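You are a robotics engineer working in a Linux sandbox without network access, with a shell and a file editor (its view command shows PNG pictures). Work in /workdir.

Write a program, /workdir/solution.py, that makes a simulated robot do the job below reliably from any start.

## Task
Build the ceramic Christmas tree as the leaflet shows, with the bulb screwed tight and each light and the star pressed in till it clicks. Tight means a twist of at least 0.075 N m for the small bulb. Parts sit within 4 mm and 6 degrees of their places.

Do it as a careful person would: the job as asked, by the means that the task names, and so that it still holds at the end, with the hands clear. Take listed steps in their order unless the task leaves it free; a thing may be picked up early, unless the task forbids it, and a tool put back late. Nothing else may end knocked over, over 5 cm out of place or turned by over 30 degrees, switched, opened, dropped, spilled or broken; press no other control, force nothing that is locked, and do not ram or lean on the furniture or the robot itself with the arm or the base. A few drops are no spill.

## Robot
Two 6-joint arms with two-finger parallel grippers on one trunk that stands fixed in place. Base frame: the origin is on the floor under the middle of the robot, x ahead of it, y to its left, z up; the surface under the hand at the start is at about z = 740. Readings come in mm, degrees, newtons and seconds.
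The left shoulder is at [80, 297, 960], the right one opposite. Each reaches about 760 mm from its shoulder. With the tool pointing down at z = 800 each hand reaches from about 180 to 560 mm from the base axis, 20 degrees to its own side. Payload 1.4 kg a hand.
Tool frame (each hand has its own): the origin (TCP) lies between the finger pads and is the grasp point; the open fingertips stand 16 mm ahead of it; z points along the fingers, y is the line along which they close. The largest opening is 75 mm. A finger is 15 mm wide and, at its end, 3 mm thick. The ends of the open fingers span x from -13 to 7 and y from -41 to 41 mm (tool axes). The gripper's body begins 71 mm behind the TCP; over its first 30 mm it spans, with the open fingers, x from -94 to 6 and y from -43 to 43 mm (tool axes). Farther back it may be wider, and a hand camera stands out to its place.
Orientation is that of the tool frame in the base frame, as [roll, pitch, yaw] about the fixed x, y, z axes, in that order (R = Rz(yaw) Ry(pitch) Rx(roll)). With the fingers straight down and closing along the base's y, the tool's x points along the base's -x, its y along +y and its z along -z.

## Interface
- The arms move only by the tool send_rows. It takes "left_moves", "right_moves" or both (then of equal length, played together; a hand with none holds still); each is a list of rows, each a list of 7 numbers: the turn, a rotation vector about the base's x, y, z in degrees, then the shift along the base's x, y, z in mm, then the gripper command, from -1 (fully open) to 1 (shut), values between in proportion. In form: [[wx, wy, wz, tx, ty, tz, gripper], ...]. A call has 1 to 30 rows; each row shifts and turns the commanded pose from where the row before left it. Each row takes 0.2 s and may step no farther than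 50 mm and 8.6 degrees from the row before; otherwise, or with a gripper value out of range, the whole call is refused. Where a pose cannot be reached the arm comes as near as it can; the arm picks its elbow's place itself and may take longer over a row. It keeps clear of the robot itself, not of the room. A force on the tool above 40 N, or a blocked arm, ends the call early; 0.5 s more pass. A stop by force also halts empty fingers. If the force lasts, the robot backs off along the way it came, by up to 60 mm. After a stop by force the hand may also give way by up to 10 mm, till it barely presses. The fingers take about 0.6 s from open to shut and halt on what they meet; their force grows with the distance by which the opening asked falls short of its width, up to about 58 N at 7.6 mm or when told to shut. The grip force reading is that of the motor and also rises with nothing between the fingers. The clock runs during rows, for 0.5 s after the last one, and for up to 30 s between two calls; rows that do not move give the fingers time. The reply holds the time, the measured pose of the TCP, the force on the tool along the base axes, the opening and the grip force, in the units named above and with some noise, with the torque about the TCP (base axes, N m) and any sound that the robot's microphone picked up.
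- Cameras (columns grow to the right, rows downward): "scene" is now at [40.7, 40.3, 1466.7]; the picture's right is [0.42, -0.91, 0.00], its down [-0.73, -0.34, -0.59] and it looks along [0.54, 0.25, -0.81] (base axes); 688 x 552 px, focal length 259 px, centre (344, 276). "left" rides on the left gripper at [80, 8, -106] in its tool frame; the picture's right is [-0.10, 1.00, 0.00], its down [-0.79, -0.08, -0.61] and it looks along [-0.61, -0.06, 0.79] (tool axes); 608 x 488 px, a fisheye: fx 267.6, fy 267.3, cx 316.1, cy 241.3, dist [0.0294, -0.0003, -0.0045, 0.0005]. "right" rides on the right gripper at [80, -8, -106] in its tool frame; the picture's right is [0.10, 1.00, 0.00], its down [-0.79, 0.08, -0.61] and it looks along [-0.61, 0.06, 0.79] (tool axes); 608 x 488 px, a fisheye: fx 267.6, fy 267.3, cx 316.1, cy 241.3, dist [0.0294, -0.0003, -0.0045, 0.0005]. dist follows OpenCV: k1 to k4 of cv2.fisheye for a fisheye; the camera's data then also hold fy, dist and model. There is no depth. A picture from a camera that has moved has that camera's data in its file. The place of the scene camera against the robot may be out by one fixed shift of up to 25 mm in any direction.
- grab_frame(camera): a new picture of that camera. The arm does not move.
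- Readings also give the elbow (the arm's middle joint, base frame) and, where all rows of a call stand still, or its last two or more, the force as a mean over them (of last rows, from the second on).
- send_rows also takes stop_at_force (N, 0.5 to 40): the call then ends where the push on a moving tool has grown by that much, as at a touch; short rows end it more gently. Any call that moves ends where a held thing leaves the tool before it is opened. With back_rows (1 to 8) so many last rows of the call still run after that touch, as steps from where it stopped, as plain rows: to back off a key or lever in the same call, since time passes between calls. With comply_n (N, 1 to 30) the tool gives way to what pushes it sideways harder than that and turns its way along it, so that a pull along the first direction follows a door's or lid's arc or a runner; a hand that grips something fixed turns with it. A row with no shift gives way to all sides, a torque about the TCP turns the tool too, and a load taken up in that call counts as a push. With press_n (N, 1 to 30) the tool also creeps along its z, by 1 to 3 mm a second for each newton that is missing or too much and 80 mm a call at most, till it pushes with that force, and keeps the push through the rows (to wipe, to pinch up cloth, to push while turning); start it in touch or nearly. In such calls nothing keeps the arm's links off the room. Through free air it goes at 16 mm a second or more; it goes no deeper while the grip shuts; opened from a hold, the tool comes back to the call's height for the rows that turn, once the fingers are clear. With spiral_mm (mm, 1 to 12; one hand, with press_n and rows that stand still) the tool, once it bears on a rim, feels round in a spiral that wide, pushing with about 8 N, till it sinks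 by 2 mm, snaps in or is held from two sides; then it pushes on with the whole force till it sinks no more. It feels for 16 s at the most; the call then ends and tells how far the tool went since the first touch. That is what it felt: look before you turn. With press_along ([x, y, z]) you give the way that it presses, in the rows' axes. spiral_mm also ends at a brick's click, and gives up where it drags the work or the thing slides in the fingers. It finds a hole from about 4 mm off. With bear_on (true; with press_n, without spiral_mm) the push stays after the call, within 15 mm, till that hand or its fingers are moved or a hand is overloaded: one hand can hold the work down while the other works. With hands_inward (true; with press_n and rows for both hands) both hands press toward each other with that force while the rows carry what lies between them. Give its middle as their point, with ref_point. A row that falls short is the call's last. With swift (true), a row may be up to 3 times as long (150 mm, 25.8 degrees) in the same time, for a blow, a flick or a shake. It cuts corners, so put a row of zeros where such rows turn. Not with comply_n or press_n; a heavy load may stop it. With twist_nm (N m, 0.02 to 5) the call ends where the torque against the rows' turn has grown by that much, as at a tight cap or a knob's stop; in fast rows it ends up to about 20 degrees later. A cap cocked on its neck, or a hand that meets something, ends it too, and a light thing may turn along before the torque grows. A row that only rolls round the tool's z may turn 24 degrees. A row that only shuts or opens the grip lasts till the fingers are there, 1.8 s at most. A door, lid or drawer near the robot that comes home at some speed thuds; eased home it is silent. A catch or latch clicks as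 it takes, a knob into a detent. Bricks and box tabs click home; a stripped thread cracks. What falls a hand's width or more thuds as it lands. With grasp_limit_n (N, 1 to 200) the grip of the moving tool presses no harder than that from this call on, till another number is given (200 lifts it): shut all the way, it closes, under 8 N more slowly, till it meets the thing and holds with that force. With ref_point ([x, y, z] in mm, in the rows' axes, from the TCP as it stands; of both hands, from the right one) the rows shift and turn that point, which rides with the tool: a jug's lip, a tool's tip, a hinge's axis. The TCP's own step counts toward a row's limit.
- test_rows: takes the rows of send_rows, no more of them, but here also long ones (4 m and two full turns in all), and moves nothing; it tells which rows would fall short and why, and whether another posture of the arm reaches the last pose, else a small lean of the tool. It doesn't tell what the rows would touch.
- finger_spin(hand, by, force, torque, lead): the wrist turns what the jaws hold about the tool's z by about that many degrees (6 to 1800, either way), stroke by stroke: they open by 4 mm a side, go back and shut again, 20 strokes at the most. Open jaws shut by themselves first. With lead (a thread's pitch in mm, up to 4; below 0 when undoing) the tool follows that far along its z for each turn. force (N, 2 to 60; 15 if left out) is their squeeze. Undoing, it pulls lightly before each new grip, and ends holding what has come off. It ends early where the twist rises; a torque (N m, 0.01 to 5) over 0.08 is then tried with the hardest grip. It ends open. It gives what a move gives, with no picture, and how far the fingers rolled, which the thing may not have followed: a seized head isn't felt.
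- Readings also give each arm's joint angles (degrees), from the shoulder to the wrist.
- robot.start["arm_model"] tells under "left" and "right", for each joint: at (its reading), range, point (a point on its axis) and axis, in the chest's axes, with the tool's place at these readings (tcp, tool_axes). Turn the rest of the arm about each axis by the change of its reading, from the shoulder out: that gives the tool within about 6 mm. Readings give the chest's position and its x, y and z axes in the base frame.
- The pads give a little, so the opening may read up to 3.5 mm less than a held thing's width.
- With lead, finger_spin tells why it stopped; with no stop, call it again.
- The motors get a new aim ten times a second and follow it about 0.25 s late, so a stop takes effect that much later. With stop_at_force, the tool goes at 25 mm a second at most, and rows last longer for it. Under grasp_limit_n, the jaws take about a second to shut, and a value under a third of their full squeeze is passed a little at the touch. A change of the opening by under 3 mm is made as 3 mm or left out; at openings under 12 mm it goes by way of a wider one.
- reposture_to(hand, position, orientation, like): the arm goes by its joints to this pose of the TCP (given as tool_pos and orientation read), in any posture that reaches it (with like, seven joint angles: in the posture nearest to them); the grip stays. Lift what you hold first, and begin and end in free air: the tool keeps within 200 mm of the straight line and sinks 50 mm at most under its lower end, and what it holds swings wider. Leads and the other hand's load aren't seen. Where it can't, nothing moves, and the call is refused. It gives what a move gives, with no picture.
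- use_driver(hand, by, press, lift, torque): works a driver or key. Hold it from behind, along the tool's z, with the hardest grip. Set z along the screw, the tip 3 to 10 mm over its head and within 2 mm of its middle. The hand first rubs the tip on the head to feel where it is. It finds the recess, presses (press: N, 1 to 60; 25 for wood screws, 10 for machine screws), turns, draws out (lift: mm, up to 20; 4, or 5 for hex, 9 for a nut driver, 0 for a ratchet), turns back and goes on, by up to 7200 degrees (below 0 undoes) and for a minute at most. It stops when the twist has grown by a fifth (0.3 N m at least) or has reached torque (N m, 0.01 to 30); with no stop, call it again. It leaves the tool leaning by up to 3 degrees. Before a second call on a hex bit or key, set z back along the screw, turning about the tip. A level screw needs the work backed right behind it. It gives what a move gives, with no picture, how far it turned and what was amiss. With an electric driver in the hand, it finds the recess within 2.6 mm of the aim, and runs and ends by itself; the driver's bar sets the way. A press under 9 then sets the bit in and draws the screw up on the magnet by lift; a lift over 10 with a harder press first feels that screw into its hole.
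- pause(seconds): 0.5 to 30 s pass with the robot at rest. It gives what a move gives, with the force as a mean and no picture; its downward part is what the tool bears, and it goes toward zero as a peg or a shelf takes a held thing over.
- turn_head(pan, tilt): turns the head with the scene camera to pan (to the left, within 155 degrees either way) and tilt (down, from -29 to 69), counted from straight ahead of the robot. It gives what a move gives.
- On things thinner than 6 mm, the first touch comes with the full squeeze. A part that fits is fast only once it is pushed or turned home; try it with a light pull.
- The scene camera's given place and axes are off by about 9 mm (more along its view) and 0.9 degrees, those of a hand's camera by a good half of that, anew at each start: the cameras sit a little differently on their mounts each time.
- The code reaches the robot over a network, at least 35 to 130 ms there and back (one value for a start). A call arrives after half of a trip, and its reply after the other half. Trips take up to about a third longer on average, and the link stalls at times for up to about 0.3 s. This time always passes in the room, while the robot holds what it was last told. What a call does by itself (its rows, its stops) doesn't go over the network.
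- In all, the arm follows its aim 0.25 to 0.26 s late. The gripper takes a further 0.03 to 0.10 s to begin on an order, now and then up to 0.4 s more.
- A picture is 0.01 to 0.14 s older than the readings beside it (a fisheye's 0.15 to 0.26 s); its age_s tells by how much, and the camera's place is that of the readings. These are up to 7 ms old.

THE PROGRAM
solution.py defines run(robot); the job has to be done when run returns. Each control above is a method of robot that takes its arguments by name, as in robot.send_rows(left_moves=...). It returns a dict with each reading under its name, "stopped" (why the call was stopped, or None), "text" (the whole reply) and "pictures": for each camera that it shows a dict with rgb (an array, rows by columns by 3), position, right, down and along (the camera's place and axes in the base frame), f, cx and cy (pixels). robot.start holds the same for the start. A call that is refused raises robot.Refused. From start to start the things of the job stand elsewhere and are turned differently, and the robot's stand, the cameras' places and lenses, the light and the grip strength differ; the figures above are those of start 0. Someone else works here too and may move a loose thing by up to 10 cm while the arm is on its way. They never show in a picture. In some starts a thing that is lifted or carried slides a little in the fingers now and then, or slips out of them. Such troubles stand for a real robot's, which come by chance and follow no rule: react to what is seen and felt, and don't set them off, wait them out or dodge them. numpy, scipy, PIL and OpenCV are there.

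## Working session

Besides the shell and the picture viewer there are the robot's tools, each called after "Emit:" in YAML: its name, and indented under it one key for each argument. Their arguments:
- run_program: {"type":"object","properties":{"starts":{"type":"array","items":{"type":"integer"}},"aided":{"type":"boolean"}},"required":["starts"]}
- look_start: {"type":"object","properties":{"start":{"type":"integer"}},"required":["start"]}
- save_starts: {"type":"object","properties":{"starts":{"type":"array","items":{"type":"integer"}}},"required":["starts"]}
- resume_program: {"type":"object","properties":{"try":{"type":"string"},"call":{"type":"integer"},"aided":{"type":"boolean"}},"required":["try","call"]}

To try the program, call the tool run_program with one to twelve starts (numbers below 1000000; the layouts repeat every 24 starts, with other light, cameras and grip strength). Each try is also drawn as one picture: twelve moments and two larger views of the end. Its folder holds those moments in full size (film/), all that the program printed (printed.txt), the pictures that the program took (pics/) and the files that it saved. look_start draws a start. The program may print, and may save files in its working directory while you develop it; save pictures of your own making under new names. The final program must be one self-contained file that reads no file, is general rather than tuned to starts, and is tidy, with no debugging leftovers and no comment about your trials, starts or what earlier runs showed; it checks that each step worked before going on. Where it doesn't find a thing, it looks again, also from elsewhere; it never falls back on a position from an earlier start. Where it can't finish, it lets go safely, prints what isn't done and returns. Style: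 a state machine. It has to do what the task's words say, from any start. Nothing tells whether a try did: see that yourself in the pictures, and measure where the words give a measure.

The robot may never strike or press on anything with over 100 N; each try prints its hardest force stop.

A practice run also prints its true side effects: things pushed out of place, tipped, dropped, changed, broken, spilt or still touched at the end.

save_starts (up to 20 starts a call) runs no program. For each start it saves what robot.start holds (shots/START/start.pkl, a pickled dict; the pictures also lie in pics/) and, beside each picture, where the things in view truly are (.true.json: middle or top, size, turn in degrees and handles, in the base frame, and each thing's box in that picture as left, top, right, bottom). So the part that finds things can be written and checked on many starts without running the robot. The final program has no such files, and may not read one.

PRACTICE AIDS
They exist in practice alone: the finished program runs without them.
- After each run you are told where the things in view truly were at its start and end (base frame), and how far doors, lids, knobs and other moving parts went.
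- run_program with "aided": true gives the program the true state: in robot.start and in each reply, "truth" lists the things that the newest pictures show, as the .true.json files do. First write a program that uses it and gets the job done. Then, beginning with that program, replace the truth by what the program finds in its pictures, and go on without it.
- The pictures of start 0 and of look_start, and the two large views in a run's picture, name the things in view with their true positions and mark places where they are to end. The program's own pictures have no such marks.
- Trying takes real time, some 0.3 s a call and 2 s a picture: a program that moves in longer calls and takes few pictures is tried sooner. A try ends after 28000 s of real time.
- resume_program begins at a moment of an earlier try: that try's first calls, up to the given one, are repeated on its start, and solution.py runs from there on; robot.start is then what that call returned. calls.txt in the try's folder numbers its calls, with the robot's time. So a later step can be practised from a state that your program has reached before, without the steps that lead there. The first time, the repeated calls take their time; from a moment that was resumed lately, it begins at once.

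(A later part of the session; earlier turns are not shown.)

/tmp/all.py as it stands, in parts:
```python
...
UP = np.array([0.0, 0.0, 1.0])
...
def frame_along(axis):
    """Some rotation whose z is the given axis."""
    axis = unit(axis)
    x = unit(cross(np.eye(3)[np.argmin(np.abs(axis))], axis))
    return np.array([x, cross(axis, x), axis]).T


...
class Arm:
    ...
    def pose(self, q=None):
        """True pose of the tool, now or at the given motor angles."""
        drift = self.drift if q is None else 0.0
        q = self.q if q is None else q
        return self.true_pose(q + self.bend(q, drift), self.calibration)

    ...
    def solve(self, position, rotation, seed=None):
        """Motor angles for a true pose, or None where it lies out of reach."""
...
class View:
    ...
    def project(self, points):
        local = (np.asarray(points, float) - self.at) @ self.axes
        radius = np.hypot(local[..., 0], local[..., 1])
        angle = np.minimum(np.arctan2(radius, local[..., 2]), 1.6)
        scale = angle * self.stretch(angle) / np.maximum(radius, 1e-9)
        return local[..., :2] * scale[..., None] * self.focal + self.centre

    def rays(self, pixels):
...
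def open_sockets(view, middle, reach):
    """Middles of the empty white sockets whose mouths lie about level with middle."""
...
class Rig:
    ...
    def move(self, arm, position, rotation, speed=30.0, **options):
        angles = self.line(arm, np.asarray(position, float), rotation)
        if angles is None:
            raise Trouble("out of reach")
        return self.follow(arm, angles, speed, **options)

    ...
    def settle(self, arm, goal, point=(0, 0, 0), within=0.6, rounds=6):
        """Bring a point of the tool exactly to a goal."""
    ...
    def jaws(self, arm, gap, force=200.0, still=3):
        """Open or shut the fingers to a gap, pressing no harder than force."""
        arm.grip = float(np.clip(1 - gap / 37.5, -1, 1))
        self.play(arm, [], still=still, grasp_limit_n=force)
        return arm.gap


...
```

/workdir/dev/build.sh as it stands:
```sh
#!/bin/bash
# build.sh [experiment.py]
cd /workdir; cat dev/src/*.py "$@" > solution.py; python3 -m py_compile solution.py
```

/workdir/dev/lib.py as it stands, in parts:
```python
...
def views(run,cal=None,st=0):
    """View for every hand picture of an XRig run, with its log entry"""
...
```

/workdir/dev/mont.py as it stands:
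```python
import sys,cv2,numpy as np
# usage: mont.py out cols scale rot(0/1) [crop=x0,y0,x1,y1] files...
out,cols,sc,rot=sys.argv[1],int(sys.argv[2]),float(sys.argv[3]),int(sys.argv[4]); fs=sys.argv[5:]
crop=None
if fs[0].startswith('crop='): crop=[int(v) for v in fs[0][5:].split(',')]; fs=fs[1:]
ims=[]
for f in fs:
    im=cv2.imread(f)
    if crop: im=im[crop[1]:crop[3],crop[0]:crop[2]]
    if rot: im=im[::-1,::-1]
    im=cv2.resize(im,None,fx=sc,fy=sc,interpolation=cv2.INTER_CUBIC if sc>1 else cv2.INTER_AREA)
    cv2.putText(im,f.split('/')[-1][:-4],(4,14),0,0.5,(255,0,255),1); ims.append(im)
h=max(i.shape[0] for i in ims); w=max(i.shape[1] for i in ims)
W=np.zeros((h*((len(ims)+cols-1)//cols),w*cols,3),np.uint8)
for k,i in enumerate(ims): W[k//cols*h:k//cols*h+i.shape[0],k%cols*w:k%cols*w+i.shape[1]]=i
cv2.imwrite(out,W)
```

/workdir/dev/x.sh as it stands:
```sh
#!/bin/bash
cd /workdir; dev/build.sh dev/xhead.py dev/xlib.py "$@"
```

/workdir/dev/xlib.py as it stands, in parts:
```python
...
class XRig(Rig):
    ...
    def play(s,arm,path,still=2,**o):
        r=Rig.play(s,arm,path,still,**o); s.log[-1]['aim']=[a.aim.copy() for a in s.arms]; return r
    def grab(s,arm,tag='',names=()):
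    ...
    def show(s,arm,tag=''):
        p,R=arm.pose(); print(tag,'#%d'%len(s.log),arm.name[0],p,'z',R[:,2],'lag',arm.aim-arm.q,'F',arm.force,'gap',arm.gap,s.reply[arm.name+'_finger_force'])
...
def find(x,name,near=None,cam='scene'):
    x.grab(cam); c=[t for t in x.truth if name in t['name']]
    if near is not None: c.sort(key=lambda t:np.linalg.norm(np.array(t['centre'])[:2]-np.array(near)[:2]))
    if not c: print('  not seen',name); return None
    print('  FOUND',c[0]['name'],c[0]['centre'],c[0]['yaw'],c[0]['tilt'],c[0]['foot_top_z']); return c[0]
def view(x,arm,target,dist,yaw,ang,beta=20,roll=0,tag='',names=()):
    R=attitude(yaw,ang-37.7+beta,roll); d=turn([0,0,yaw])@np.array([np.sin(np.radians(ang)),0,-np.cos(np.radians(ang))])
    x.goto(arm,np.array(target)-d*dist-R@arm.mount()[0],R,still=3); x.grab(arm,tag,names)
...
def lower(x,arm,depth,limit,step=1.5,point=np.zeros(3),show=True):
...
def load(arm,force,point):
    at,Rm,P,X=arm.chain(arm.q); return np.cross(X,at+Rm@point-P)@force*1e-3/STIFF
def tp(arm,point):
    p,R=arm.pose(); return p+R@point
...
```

View /tmp/m.png

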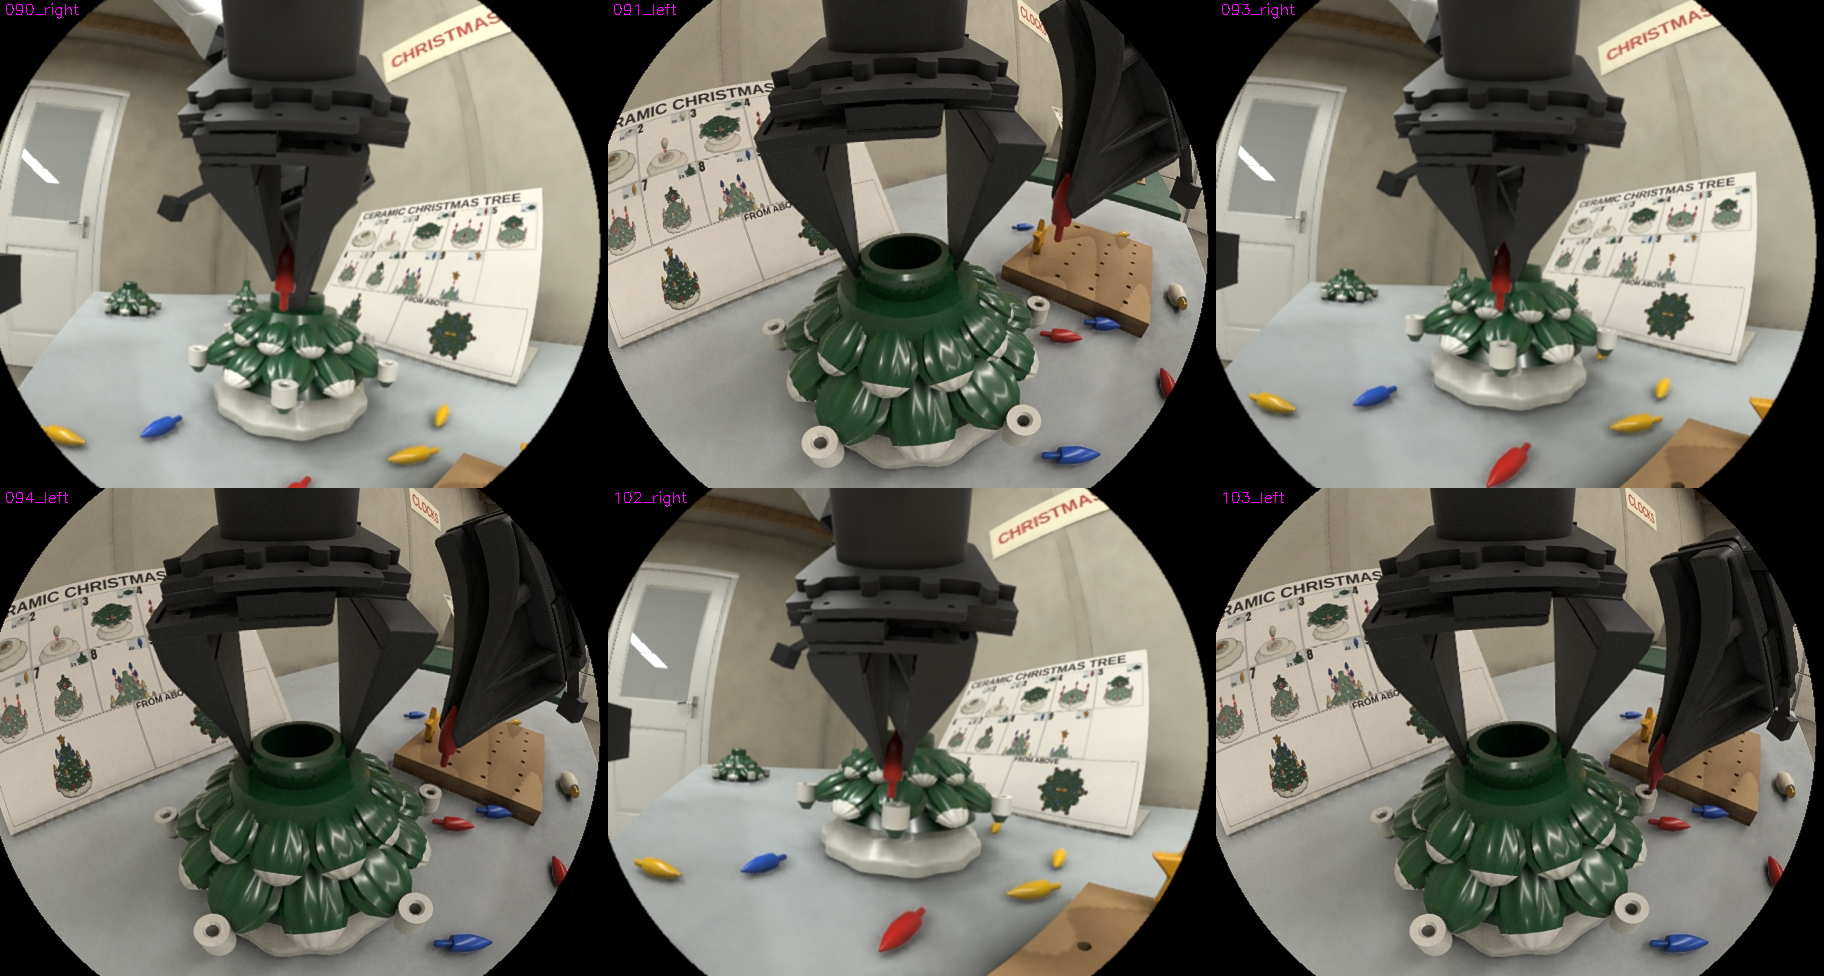

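View /tmp/m2.png

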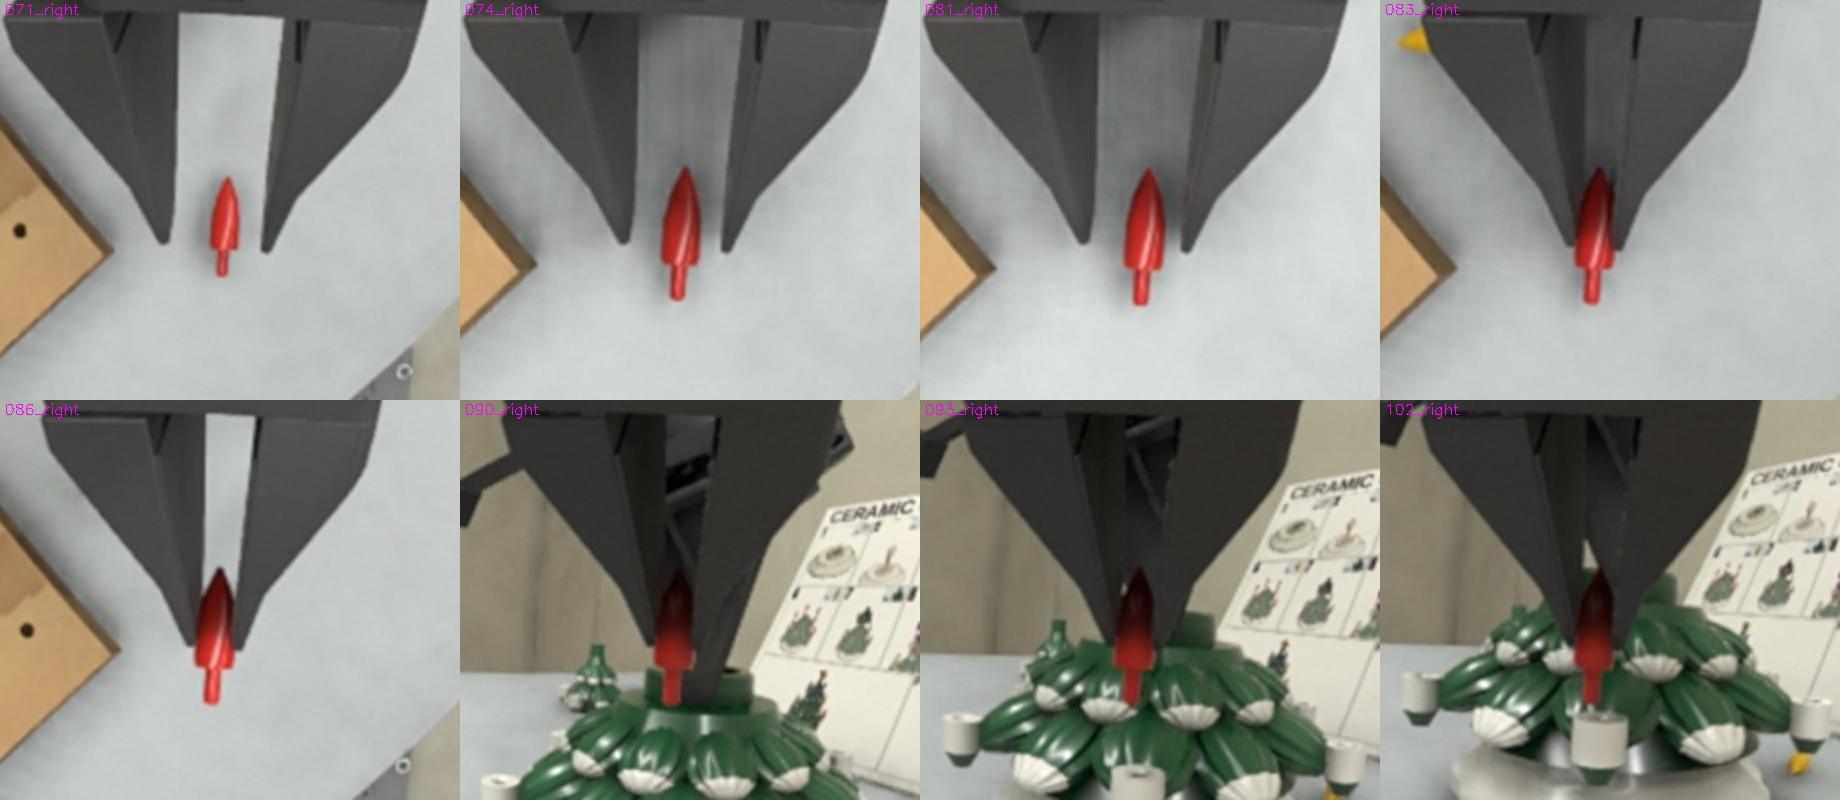

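```bash
cd /workdir/dev; cat > t1.py <<'EOF'
from lib import *
V=views('017_start0')
for k in ('091_left','094_left','103_left'):
    v=V[k]
    for z in (798,801):
        s=open_sockets(v,np.array([465,242,z]),110); print(k,z,[(*p[:2].round(1),round(np.hypot(*(p[:2]-[465,242])),1)) for p in s[:6]])
ims=[]
for k,P in (('090_right',[411,170,801]),('093_right',[411,170,801]),('102_right',[411,170,801]),('103_left',[411,170,801])):
    v=V[k]; c=np.round(v.project(np.array(P))).astype(int); print(k,c-30,v.at)
    ims.append(cv2.resize(v.rgb[c[1]-30:c[1]+30,c[0]-30:c[0]+30,::-1].clip(0,255).astype(np.uint8),None,fx=8,fy=8,interpolation=cv2.INTER_CUBIC))
cv2.imwrite('/tmp/m.png',np.hstack(ims))
EOF
python3 t1.py; tail -3 ../runs/017_start0/calls.txt
```

```text
091_left 798 [(np.float64(375.6), np.float64(257.2), np.float64(90.7)), (np.float64(406.6), np.float64(177.6), np.float64(86.9)), (np.float64(428.6), np.float64(324.4), np.float64(90.0)), (np.float64(512.1), np.float64(311.7), np.float64(84.1)), (np.float64(400.5), np.float64(232.1), np.float64(65.2)), (np.float64(406.6), np.float64(253.5), np.float64(59.5))]
091_left 801 [(np.float64(375.5), np.float64(259.0), np.float64(91.1)), (np.float64(427.1), np.float64(324.4), np.float64(90.7)), (np.float64(405.8), np.float64(181.7), np.float64(84.6)), (np.float64(508.3), np.float64(312.1), np.float64(82.4)), (np.float64(399.9), np.float64(234.5), np.float64(65.6))]
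094_left 798 [(np.float64(375.6), np.float64(257.2), np.float64(90.7)), (np.float64(406.6), np.float64(177.7), np.float64(86.9)), (np.float64(428.6), np.float64(324.3), np.float64(90.0)), (np.float64(512.0), np.float64(311.8), np.float64(84.1)), (np.float64(400.2), np.float64(232.5), np.float64(65.5)), (np.float64(406.5), np.float64(254.1), np.float64(59.8))]
094_left 801 [(np.float64(375.5), np.float64(259.0), np.float64(91.1)), (np.float64(427.1), np.float64(324.3), np.float64(90.6)), (np.float64(405.7), np.float64(181.7), np.float64(84.6)), (np.float64(508.3), np.float64(312.1), np.float64(82.4)), (np.float64(399.8), np.float64(234.8), np.float64(65.6))]
103_left 798 [(np.float64(375.5), np.float64(257.2), np.float64(90.8)), (np.float64(428.6), np.float64(324.4), np.float64(90.0)), (np.float64(406.6), np.float64(177.6), np.float64(86.9)), (np.float64(512.0), np.float64(311.8), np.float64(84.2)), (np.float64(406.6), np.float64(253.5), np.float64(59.5))]
103_left 801 [(np.float64(375.4), np.float64(259.0), np.float64(91.2)), (np.float64(427.1), np.float64(324.4), np.float64(90.7)), (np.float64(405.7), np.float64(181.6), np.float64(84.6)), (np.float64(508.3), np.float64(312.2), np.float64(82.5)), (np.float64(443.5), np.float64(181.4), np.float64(64.3))]
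090_right [290  72] [325.93  45.31 876.47]
093_right [289 113] [325.63  43.51 851.55]
102_right [288 141] [326.47  44.55 834.24]
103_left [147 164] [372.06 323.95 908.18]
85 93.9 s grab_frame
86 94.0 s grab_frame
87 94.2 s grab_frame
```

View /tmp/m.png

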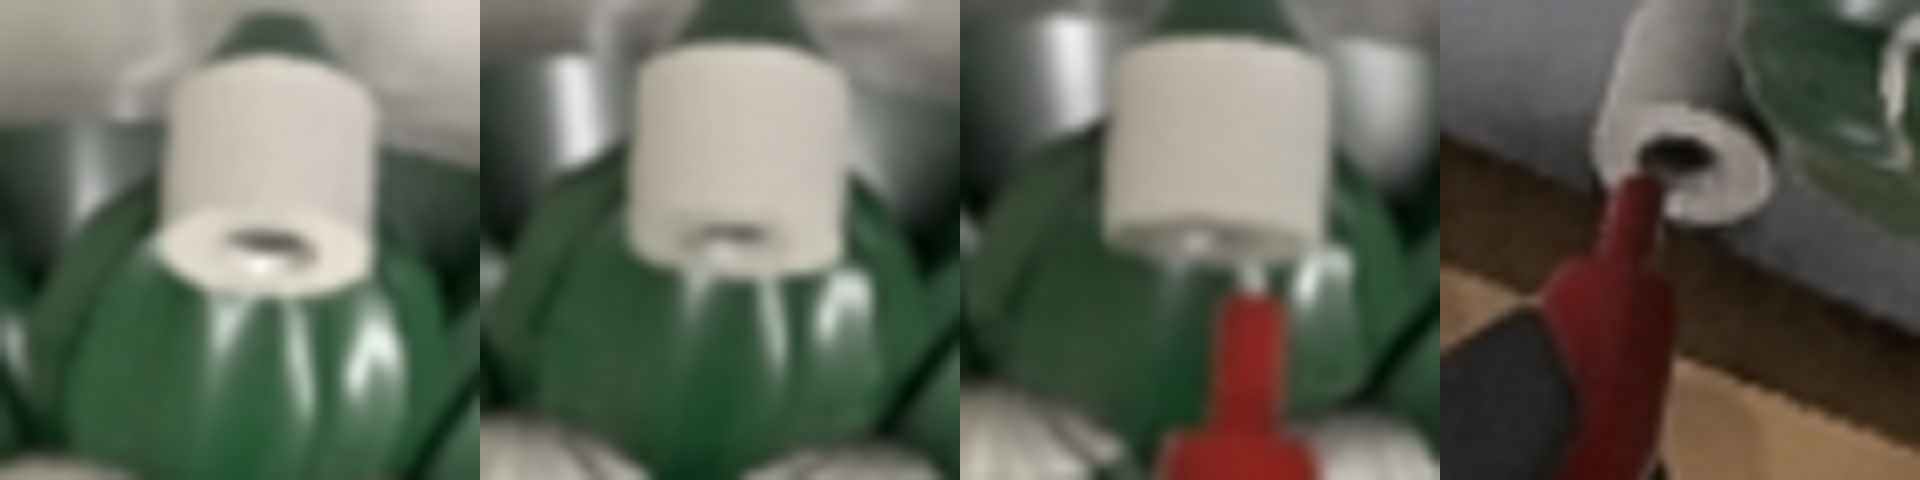

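```bash
cd /workdir/dev; cat > t1.py <<'EOF'
from lib import *
V=views('017_start0')
def tri(obs):
    A=np.zeros((3,3)); b=np.zeros(3)
    for v,px in obs:
        d=v.rays(np.array(px,float)); M=np.eye(3)-np.outer(d,d); A+=M; b+=M@v.at
    return np.linalg.solve(A,b)
r,l=V['102_right'],V['103_left']
f=lambda o,x,y:(o[0]+x/8-.5,o[1]+y/8-.5)
S=tri([(r,f((288,141),1215-960,243)),(l,f((147,164),1683-1440,165))]); P=tri([(r,f((288,141),1251-960,296)),(l,f((147,164),1640-1440,182))]); print(S,P,S-P)
print(r.tool_at+r.tool_axes@[16.93,0,25.75], r.e['pose'][1][0]+r.e['pose'][1][1]@[16.93,0,25.75])
log=pickle.load(open('../runs/017_start0/log.pkl','rb')); print([e['aim'] for e in log if 'aim' in e][-1])
EOF
python3 t1.py
```

```text
[409.98 173.79 798.32] [406.79 174.3  802.27] [ 3.19 -0.52 -3.95]
[409.32 172.69 804.75] [409.35 172.73 804.77]
[array([  5.7 ,  27.62, 103.75,  34.81,  78.82, -29.54]), array([ 52.15,  43.52,  94.86, -12.6 ,  87.23,   1.13])]
```

```bash
cd /workdir/dev; cat > ex/e11.py <<'EOF'
GRIPS=(1,1)
def experiment(x,L,R):
    L.aim=np.array([5.7,27.62,103.75,34.81,78.82,-29.54]); R.aim=np.array([52.15,43.52,94.86,-12.6,87.23,1.13])
    tip=np.array([16.93,0,25.75]); G=tp(R,tip)+[3.19,-.52,0]; x.settle(R,G,tip,0.4,8); x.grab(R); x.grab(L)
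    lower(x,R,22,2.5,1.2,tip); x.show(R,'touch'); x.grab(R); x.grab(L); find(x,'red',G,'left')
    q0=R.q.copy()
    for F in (3,5,7,9,11,13,15,18):
        x.play(R,[q0+load(R,[0,0,-F],tip)],2); print(F,R.force,tp(R,tip),R.aim-R.q,'L',L.force)
    x.grab(R); x.grab(L); find(x,'red',G,'left'); find(x,'large',G,'left')
    x.play(R,[R.q.copy()],2); x.jaws(R,24); x.show(R,'open'); p,Rm=R.pose(); x.move(R,p+[0,0,10]-30*Rm[:,2],Rm,15,still=3); x.grab(R); find(x,'red',G,'left')
EOF
./x.sh dev/ex/e11.py
```

```text
(no output)
```

Emit:
resume_program:
  try: "017_start0"
  call: 87
  aided: true

```text
start 0: the program crashed; ended at 129 s after 41 calls; force stops 0; side effects: tree large is still touched; tree red0 is still touched; picture: runs/018_start0/film.png
truly, at the start (base frame, mm): tree base middle [464.0, 243.0, 763.0], turned -87.0 degrees; large tree tier middle [435.0, 441.0, 776.0], turned -180.0 degrees; middle tree tier middle [317.0, 671.0, 773.0], turned 151.0 degrees; small tree tier middle [595.0, 642.0, 781.0], turned -55.0 degrees; small bulb middle [274.0, -16.0, 751.0], turned -138.0 degrees; red peg light middle [292.0, -171.0, 746.0], turned -46.0 degrees; red peg light middle [588.0, -11.0, 746.0], turned -21.0 degrees; red peg light middle [282.0, 133.0, 746.0], turned -61.0 degrees; red peg light middle [391.0, 132.0, 746.0], turned -155.0 degrees; red peg light middle [507.0, -215.0, 746.0], turned 58.0 degrees; yellow peg light middle [264.0, 220.0, 746.0], turned -22.0 degrees; yellow peg light middle [577.0, 218.0, 746.0], turned -156.0 degrees; yellow peg light middle [478.0, 112.0, 746.0], turned 149.0 degrees; yellow peg light middle [368.0, -179.0, 746.0], turned 52.0 degrees; yellow peg light middle [543.0,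 124.0, 746.0], turned -164.0 degrees; blue peg light middle [340.0, 228.0, 746.0], turned -150.0 degrees
truly, at the end (base frame, mm): tree base middle [464.0, 242.0, 763.0], turned -87.0 degrees; large tree tier middle [465.0, 242.0, 811.0], turned 172.0 degrees; middle tree tier middle [317.0, 671.0, 773.0], turned 151.0 degrees; small bulb middle [274.0, -16.0, 751.0], turned -138.0 degrees; red peg light middle [413.0, 172.0, 819.0], turned -128.0 degrees; red peg light middle [588.0, -11.0, 746.0], turned -21.0 degrees; red peg light middle [282.0, 133.0, 746.0], turned -61.0 degrees; red peg light middle [391.0, 132.0, 746.0], turned -155.0 degrees; yellow peg light middle [264.0, 220.0, 746.0], turned -22.0 degrees; yellow peg light middle [577.0, 218.0, 746.0], turned -156.0 degrees; yellow peg light middle [478.0, 112.0, 746.0], turned 149.0 degrees; yellow peg light middle [368.0, -179.0, 746.0], turned 52.0 degrees; yellow peg light middle [543.0, 124.0, 746.0], turned -164.0 degrees; blue peg light middle [340.0, 228.0, 746.0], turned -150.0 degrees; blue peg light middle [360.0, 91.0, 746.0], turned -155.0 degrees; blue peg light middle [527.0, -73.0, 746.0], turned -132.0 degrees
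1.7 2.5]
   low [413.87 172.97 800.07] F [1.8 2.4 2.3]
   low [413.53 173.04 800.02] F [0.8 2.7 2.6]
   low [413.59 172.9  799.78] F [1.3 0.5 3.9]
touch #25 r [406.35 163.17 828.11] z [ 0.5   0.67 -0.55] lag [ 0.04  0.23 -0.18  3.54  0.1  -0.2 ] F [1.3 0.5 3.9] gap 10.3 58.0
  FOUND red peg light [413.0, 173.0, 819.0] -128.0 3 [799.0, 839.0]
3 [ 0.2 -0.7  1.9] [413.66 172.99 799.8 ] [ 0.    0.24  0.29  2.46  0.11 -0.05] L [-5.3  0.1 24.3]
5 [0.4 0.8 4. ] [413.37 172.42 799.18] [-0.02  0.42  0.3   4.19  0.06 -0.1 ] L [-4.9  1.8 25.4]
7 [0.7 0.  6.7] [413.3  171.93 798.26] [ 0.06  0.54  0.38  5.94  0.18 -0.03] L [-4.   0.7 25. ]
9 [0.1 0.3 7.1] [412.77 170.95 797.02] [ 0.09  0.7   0.34  7.63  0.27 -0.05] L [-4.5  1.2 24.3]
11 [0.3 1.5 8.3] [411.95 170.26 795.89] [ 0.05  0.86  0.43  9.08  0.3  -0.06] L [-3.7  1.2 24.3]
13 [ 0.7  1.3 10.1] [412.01 169.27 794.9 ] [ 0.07  0.96  0.78 10.19  0.28 -0.02] L [-4.4  1.9 24.3]
15 [ 0.   1.9 12.8] [411.46 168.67 794.07] [-0.03  1.19  0.42 12.43  0.23 -0.04] L [-4.1  1.3 24.6]
18 [-0.5  0.6 14.8] [410.69 166.42 791.6 ] [ 0.13  1.39  0.59 14.42  0.42  0.05] L [-3.5  1.  24.1]
  FOUND red peg light [413.0, 173.0, 819.0] -128.0 4 [798.0, 839.0]
  FOUND large tree tier [465.0, 242.0, 811.0] 172.0 0 [775.0, 847.0]
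Traceback (most recent call last):
  File "solution.py", line 567, in run
    try: experiment(x,x.left,x.right)
         ~~~~~~~~~~^^^^^^^^^^^^^^^^^^
  File "solution.py", line 607, in experiment
    x.play(R,[R.q.copy()],2); x.jaws(R,24); x.show(R,'open'); p,Rm=R.pose(); x.move(R,p+[0,0,10]-30*Rm[:,2],Rm,15,still=3); x.grab(R); find(x,'red',G,'left')
    ~~~~~~^^^^^^^^^^^^^^^^^^
  File "solution.py", line 545, in play
    r=Rig.play(s,arm,path,still,**o); s.log[-1]['aim']=[a.aim.copy() for a in s.arms]; return r
  File "solution.py", line 336, in play
    reply = self.take(self.robot.send_rows(**{arm.name + "_moves": rows[first:first + 30]}, **options))
                      ~~~~~~~~~~~~~~~~~~~~^^^^^^^^^^^^^^^^^^^^^^^^^^^^^^^^^^^^^^^^^^^^^^^^^^^^^^^^^^^^
Refused: row 1 steps farther than a row can; nothing moved
```

```bash
cd /workdir; head -16 runs/018_start0/printed.txt; python3 dev/mont.py /tmp/m.png 3 4 1 crop=240,130,400,260 $(ls runs/018_start0/pics/*right.png | tail -5 | sed -n '1p;2p;3p') ; python3 dev/mont.py /tmp/m2.png 3 4 1 crop=100,150,260,280 $(ls runs/018_start0/pics/*left.png | tail -6 | sed -n '1p;2p;4p'); python3 -c "
import cv2,numpy as np
cv2.imwrite('/tmp/m.png',np.vstack([cv2.imread('/tmp/m.png'),cv2.imread('/tmp/m2.png')]))"; ls runs/018_start0/pics/*.png | tail -12
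```

```text
   low [412.27 172.7  804.6 ] F [-0.2 -0.3  0.6]
   low [412.98 171.84 803.29] F [-0.5 -0.5  0.4]
   low [412.98 171.81 801.17] F [-0.5 -0.8  0.3]
   low [413.11 172.04 800.49] F [-1.  -0.2  0.9]
   low [414.79 175.47 802.09] F [-0.5 -0.5 -0.6]
   low [414.22 174.34 800.78] F [1.3 0.1 1.4]
   low [414.24 174.38 800.91] F [0.7 0.7 0.8]
   low [413.97 174.41 800.84] F [1.4 2.  2.2]
   low [414.02 173.96 800.87] F [2.  2.4 1.7]
   low [413.69 173.52 800.73] F [0.8 2.2 1.8]
   low [413.43 173.74 800.43] F [1.2 1.7 1.8]
   low [413.77 173.28 800.27] F [0.9 1.7 2.5]
   low [413.87 172.97 800.07] F [1.8 2.4 2.3]
   low [413.53 173.04 800.02] F [0.8 2.7 2.6]
   low [413.59 172.9  799.78] F [1.3 0.5 3.9]
touch #25 r [406.35 163.17 828.11] z [ 0.5   0.67 -0.55] lag [ 0.04  0.23 -0.18  3.54  0.1  -0.2 ] F [1.3 0.5 3.9] gap 10.3 58.0
runs/018_start0/pics/105_scene.png
runs/018_start0/pics/115_right.png
runs/018_start0/pics/116_left.png
runs/018_start0/pics/135_right.png
runs/018_start0/pics/136_left.png
runs/018_start0/pics/137_left.png
runs/018_start0/pics/147_right.png
runs/018_start0/pics/148_left.png
runs/018_start0/pics/149_left.png
runs/018_start0/pics/150_left.png
```

View /tmp/m.png

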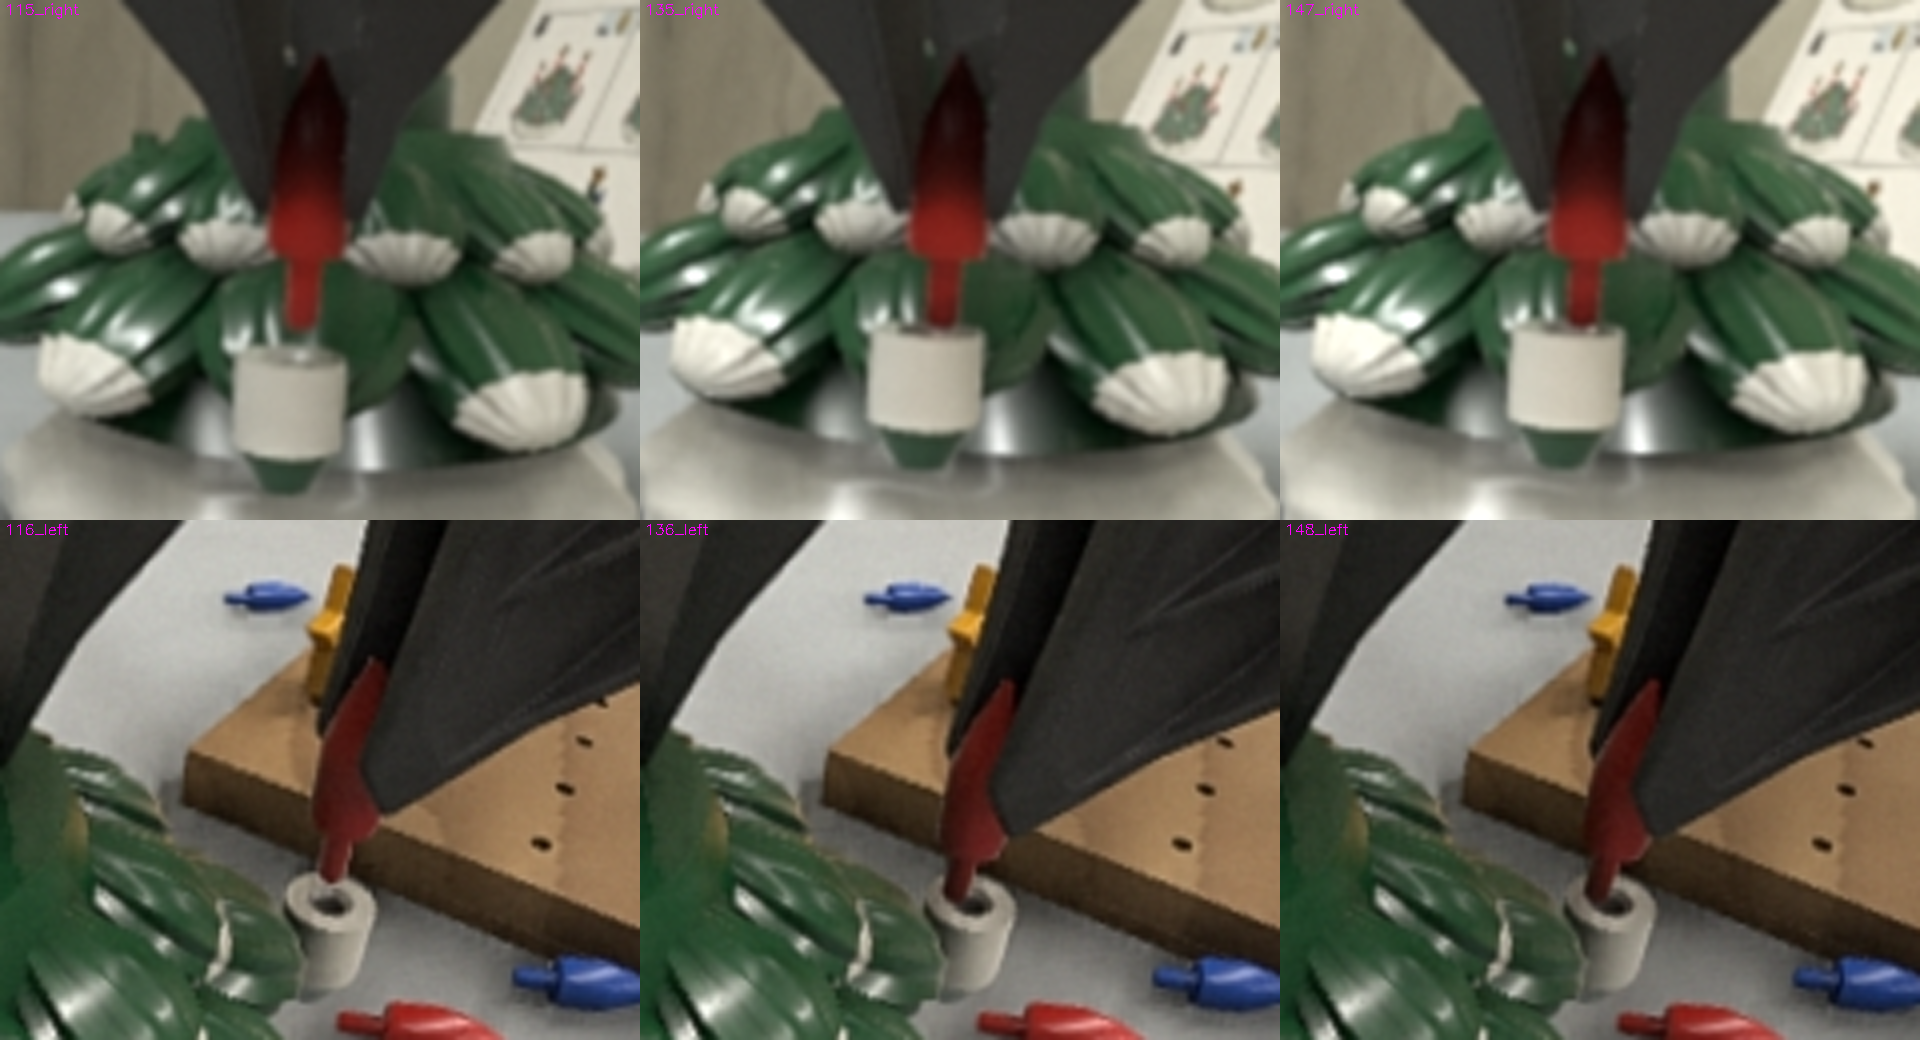

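```bash
cd /workdir/dev
cat > src/27_outline.py <<'EOF'


# ---------------------------------------------------------------- outlines

# Round things as convex pieces, each a list of (distance along the axis, radius).
LIGHT = [[(0, 2.0), (0.7, 2.45), (12, 2.45)],
         [(11.5, 5.6), (14, 5.85), (23, 5.85), (26, 5.45), (29, 4.85), (32, 4.15), (35, 3.05), (38, 1.7), (40, 0.5)]]
LIGHT_FOOT = [LIGHT[0], LIGHT[1][:3]]
SOCKET = [[(-12, 6.9), (0, 6.9)]]
SOCKET_HOLE = [[(-0.6, 2.9)]]


def tint(rgb, colour):
    """How much of a colour each pixel holds."""
    red, green, blue = np.moveaxis(rgb, -1, 0)
    if colour == "red":
        return np.maximum(red - np.maximum(green, blue), 0)
    if colour == "yellow":
        return np.maximum(np.minimum(red, green) - blue, 0)
    if colour == "blue":
        return np.maximum(blue - np.maximum(red, green), 0)
    if colour == "green":
        return np.maximum(green - np.maximum(red, blue), 0)
    return rgb.min(-1) * (1 if colour == "white" else -1)


def outline(view, shape, origin, axis):
    """Points on the outline of a round thing in a picture, and the outward direction at each of them."""
    angles = np.arange(32) * np.pi / 16
    ring = np.c_[np.cos(angles), np.sin(angles)] @ frame_along(axis)[:, :2].T
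    pieces = []
    for piece in shape:
        points = np.concatenate([origin + s * axis + r * ring for s, r in piece])
        hull = points[cv2.convexHull(view.project(points).astype(np.float32), returnPoints=False)[:, 0]]
        pieces.append((hull, view.project(hull)))
    samples, normals = [], []
    for hull, pixels in pieces:
        sides = np.roll(pixels, -1, 0) - pixels
        lengths = np.hypot(*sides.T) + 1e-9
        ends = np.cumsum(lengths)
        along = np.linspace(0, ends[-1], int(np.clip(ends[-1] / 1.5, 12, 90)), endpoint=False)
        k = np.searchsorted(ends, along)
        points = hull[k] + (np.roll(hull, -1, 0) - hull)[k] * (1 - (ends[k] - along) / lengths[k])[:, None]
        free = [all(cv2.pointPolygonTest(other.astype(np.float32), tuple(map(float, pixel)), True) < -0.3
                    for _, other in pieces if other is not pixels) for pixel in view.project(points)]
        samples.append(points[free])
        normals.append((sides[k, ::-1] * [1, -1] / lengths[k, None])[free])
    return np.concatenate(samples), np.concatenate(normals)


def fit_edges(view, colour, points, normals, moves, rounds=4):
    """Shift an outline onto the edges of a colour by a blend of moves, each given at its full size.

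    Returns the share of each move, the mean strength of the edges and the part of the outline that has one.
    """
    pixels = view.project(points)
    flows = np.array([(view.project(points + move) - view.project(points - move)) / 2 for move in moves])
    spans = np.linalg.norm(flows, axis=2).max(1)
    image, best, size = tint(view.rgb, colour), np.zeros(len(moves)), np.ones(len(moves))
    for _ in range(rounds):
        counts = np.clip(np.ceil(size * spans / 1.3), 2, (12, 12, 6, 4)[len(moves) - 1]).astype(int)
        smooth = cv2.GaussianBlur(image, (0, 0), np.clip(0.7 * (size * spans / counts).max(), 0.7, 3))
        axes = [np.linspace(-s, s, 2 * n + 1) for s, n in zip(size, counts)]
        grid = best + np.stack(np.meshgrid(*axes), -1).reshape(-1, len(moves))
        at = (pixels + np.tensordot(grid, flows, 1)).astype(np.float32)
        slope = -sum(cv2.remap(cv2.Scharr(smooth, -1, 1 - k, k, scale=1 / 32), at[..., 0], at[..., 1],
                               cv2.INTER_CUBIC) * normals[:, k] for k in range(2))
        score = (slope / np.sqrt(np.abs(slope) + 3)).mean(1)
        best, size, edges = grid[score.argmax()], 0.8 * size / counts, slope[score.argmax()]
    return best, score.max(), (edges > 2.5).mean()


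def sight(view, colour, shape, origin, axis, reach):
    """Find a round thing within reach of origin, across the line of sight. Returns its place and the edges' part."""
    across = frame_along(origin - view.at)[:, :2].T * reach
    shares, _, part = fit_edges(view, colour, *outline(view, shape, origin, axis), across)
    return origin + shares @ across, part


def crossing(first, a, second, b):
    """Where the bearings of two sighted places cross, at the height that the first view gives."""
    u, v = a - first.at, b - second.at
    return first.at + u * np.linalg.solve(np.array([u[:2], -v[:2]]).T, (second.at - first.at)[:2])[0]
EOF
cat > t1.py <<'EOF'
from lib import *
import time
def draw(v,items,c,half=40,k=6):
    c=np.round(v.project(c)).astype(int); im=cv2.resize(v.rgb[c[1]-half:c[1]+half,c[0]-half:c[0]+half,::-1].clip(0,255).astype(np.uint8),None,fx=k,fy=k,interpolation=cv2.INTER_CUBIC)
    for sh,o,a in items:
        P,N=outline(v,sh,o,a)
        for p in v.project(P): cv2.circle(im,tuple(np.round((p-c+half+.5)*k-.5).astype(int)),1,(255,255,0),-1)
    return im[::-1,::-1]
if __name__=='__main__':
  out=[]
  for run,kr,kl in (('017','093_right','094_left'),('017','102_right','103_left'),('018','115_right','116_left'),('018','135_right','136_left')):
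    V=views(run+'_start0'); r,l=V[kr],V[kl]; S0=np.array([411,171,799.]); P0=r.tool_at+r.tool_axes@[16.93,0,25.75]; t=time.time()
    sr=sight(r,'white',SOCKET,S0,UP,7); sl=sight(l,'dark',SOCKET_HOLE,S0,UP,7); pr=sight(r,'red',LIGHT_FOOT,P0,UP,6); pl=sight(l,'red',LIGHT_FOOT,P0,UP,7)
    S=crossing(r,sr[0],l,sl[0]); P=crossing(r,pr[0],l,pl[0]); print(S,P,S-P,'kin',P-P0,[round(a[1],2) for a in (sr,sl,pr,pl)],round(time.time()-t,2))
    out.append(np.vstack([draw(r,[(SOCKET,sr[0],UP),(LIGHT_FOOT,pr[0],UP)],(S+P)/2),draw(l,[(SOCKET_HOLE,sl[0],UP),(LIGHT_FOOT,pl[0],UP)],(S+P)/2)]))
  cv2.imwrite('/tmp/m.png',np.hstack(out))
EOF
python3 t1.py; cp t1.py drawlib.py
```

```text
[408.9  169.13 801.14] [405.55 168.15 822.22] [  3.35   0.97 -21.08] kin [-2.97 -3.48  0.13] [np.float64(0.97), np.float64(1.0), np.float64(0.91), np.float64(0.6)] 0.05
[408.74 169.05 799.97] [406.35 169.36 804.95] [ 2.4  -0.3  -4.98] kin [-2.98 -3.34  0.19] [np.float64(0.85), np.float64(1.0), np.float64(0.92), np.float64(0.71)] 0.05
[408.88 170.06 800.49] [410.52 170.25 805.14] [-1.64 -0.19 -4.65] kin [-2.29 -2.12 -0.13] [np.float64(0.92), np.float64(1.0), np.float64(0.9), np.float64(0.66)] 0.05
[407.83 170.41 798.3 ] [411.69 171.27 799.31] [-3.86 -0.86 -1.01] kin [-1.88 -1.59 -0.44] [np.float64(0.98), np.float64(0.92), np.float64(0.9), np.float64(0.66)] 0.05
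```

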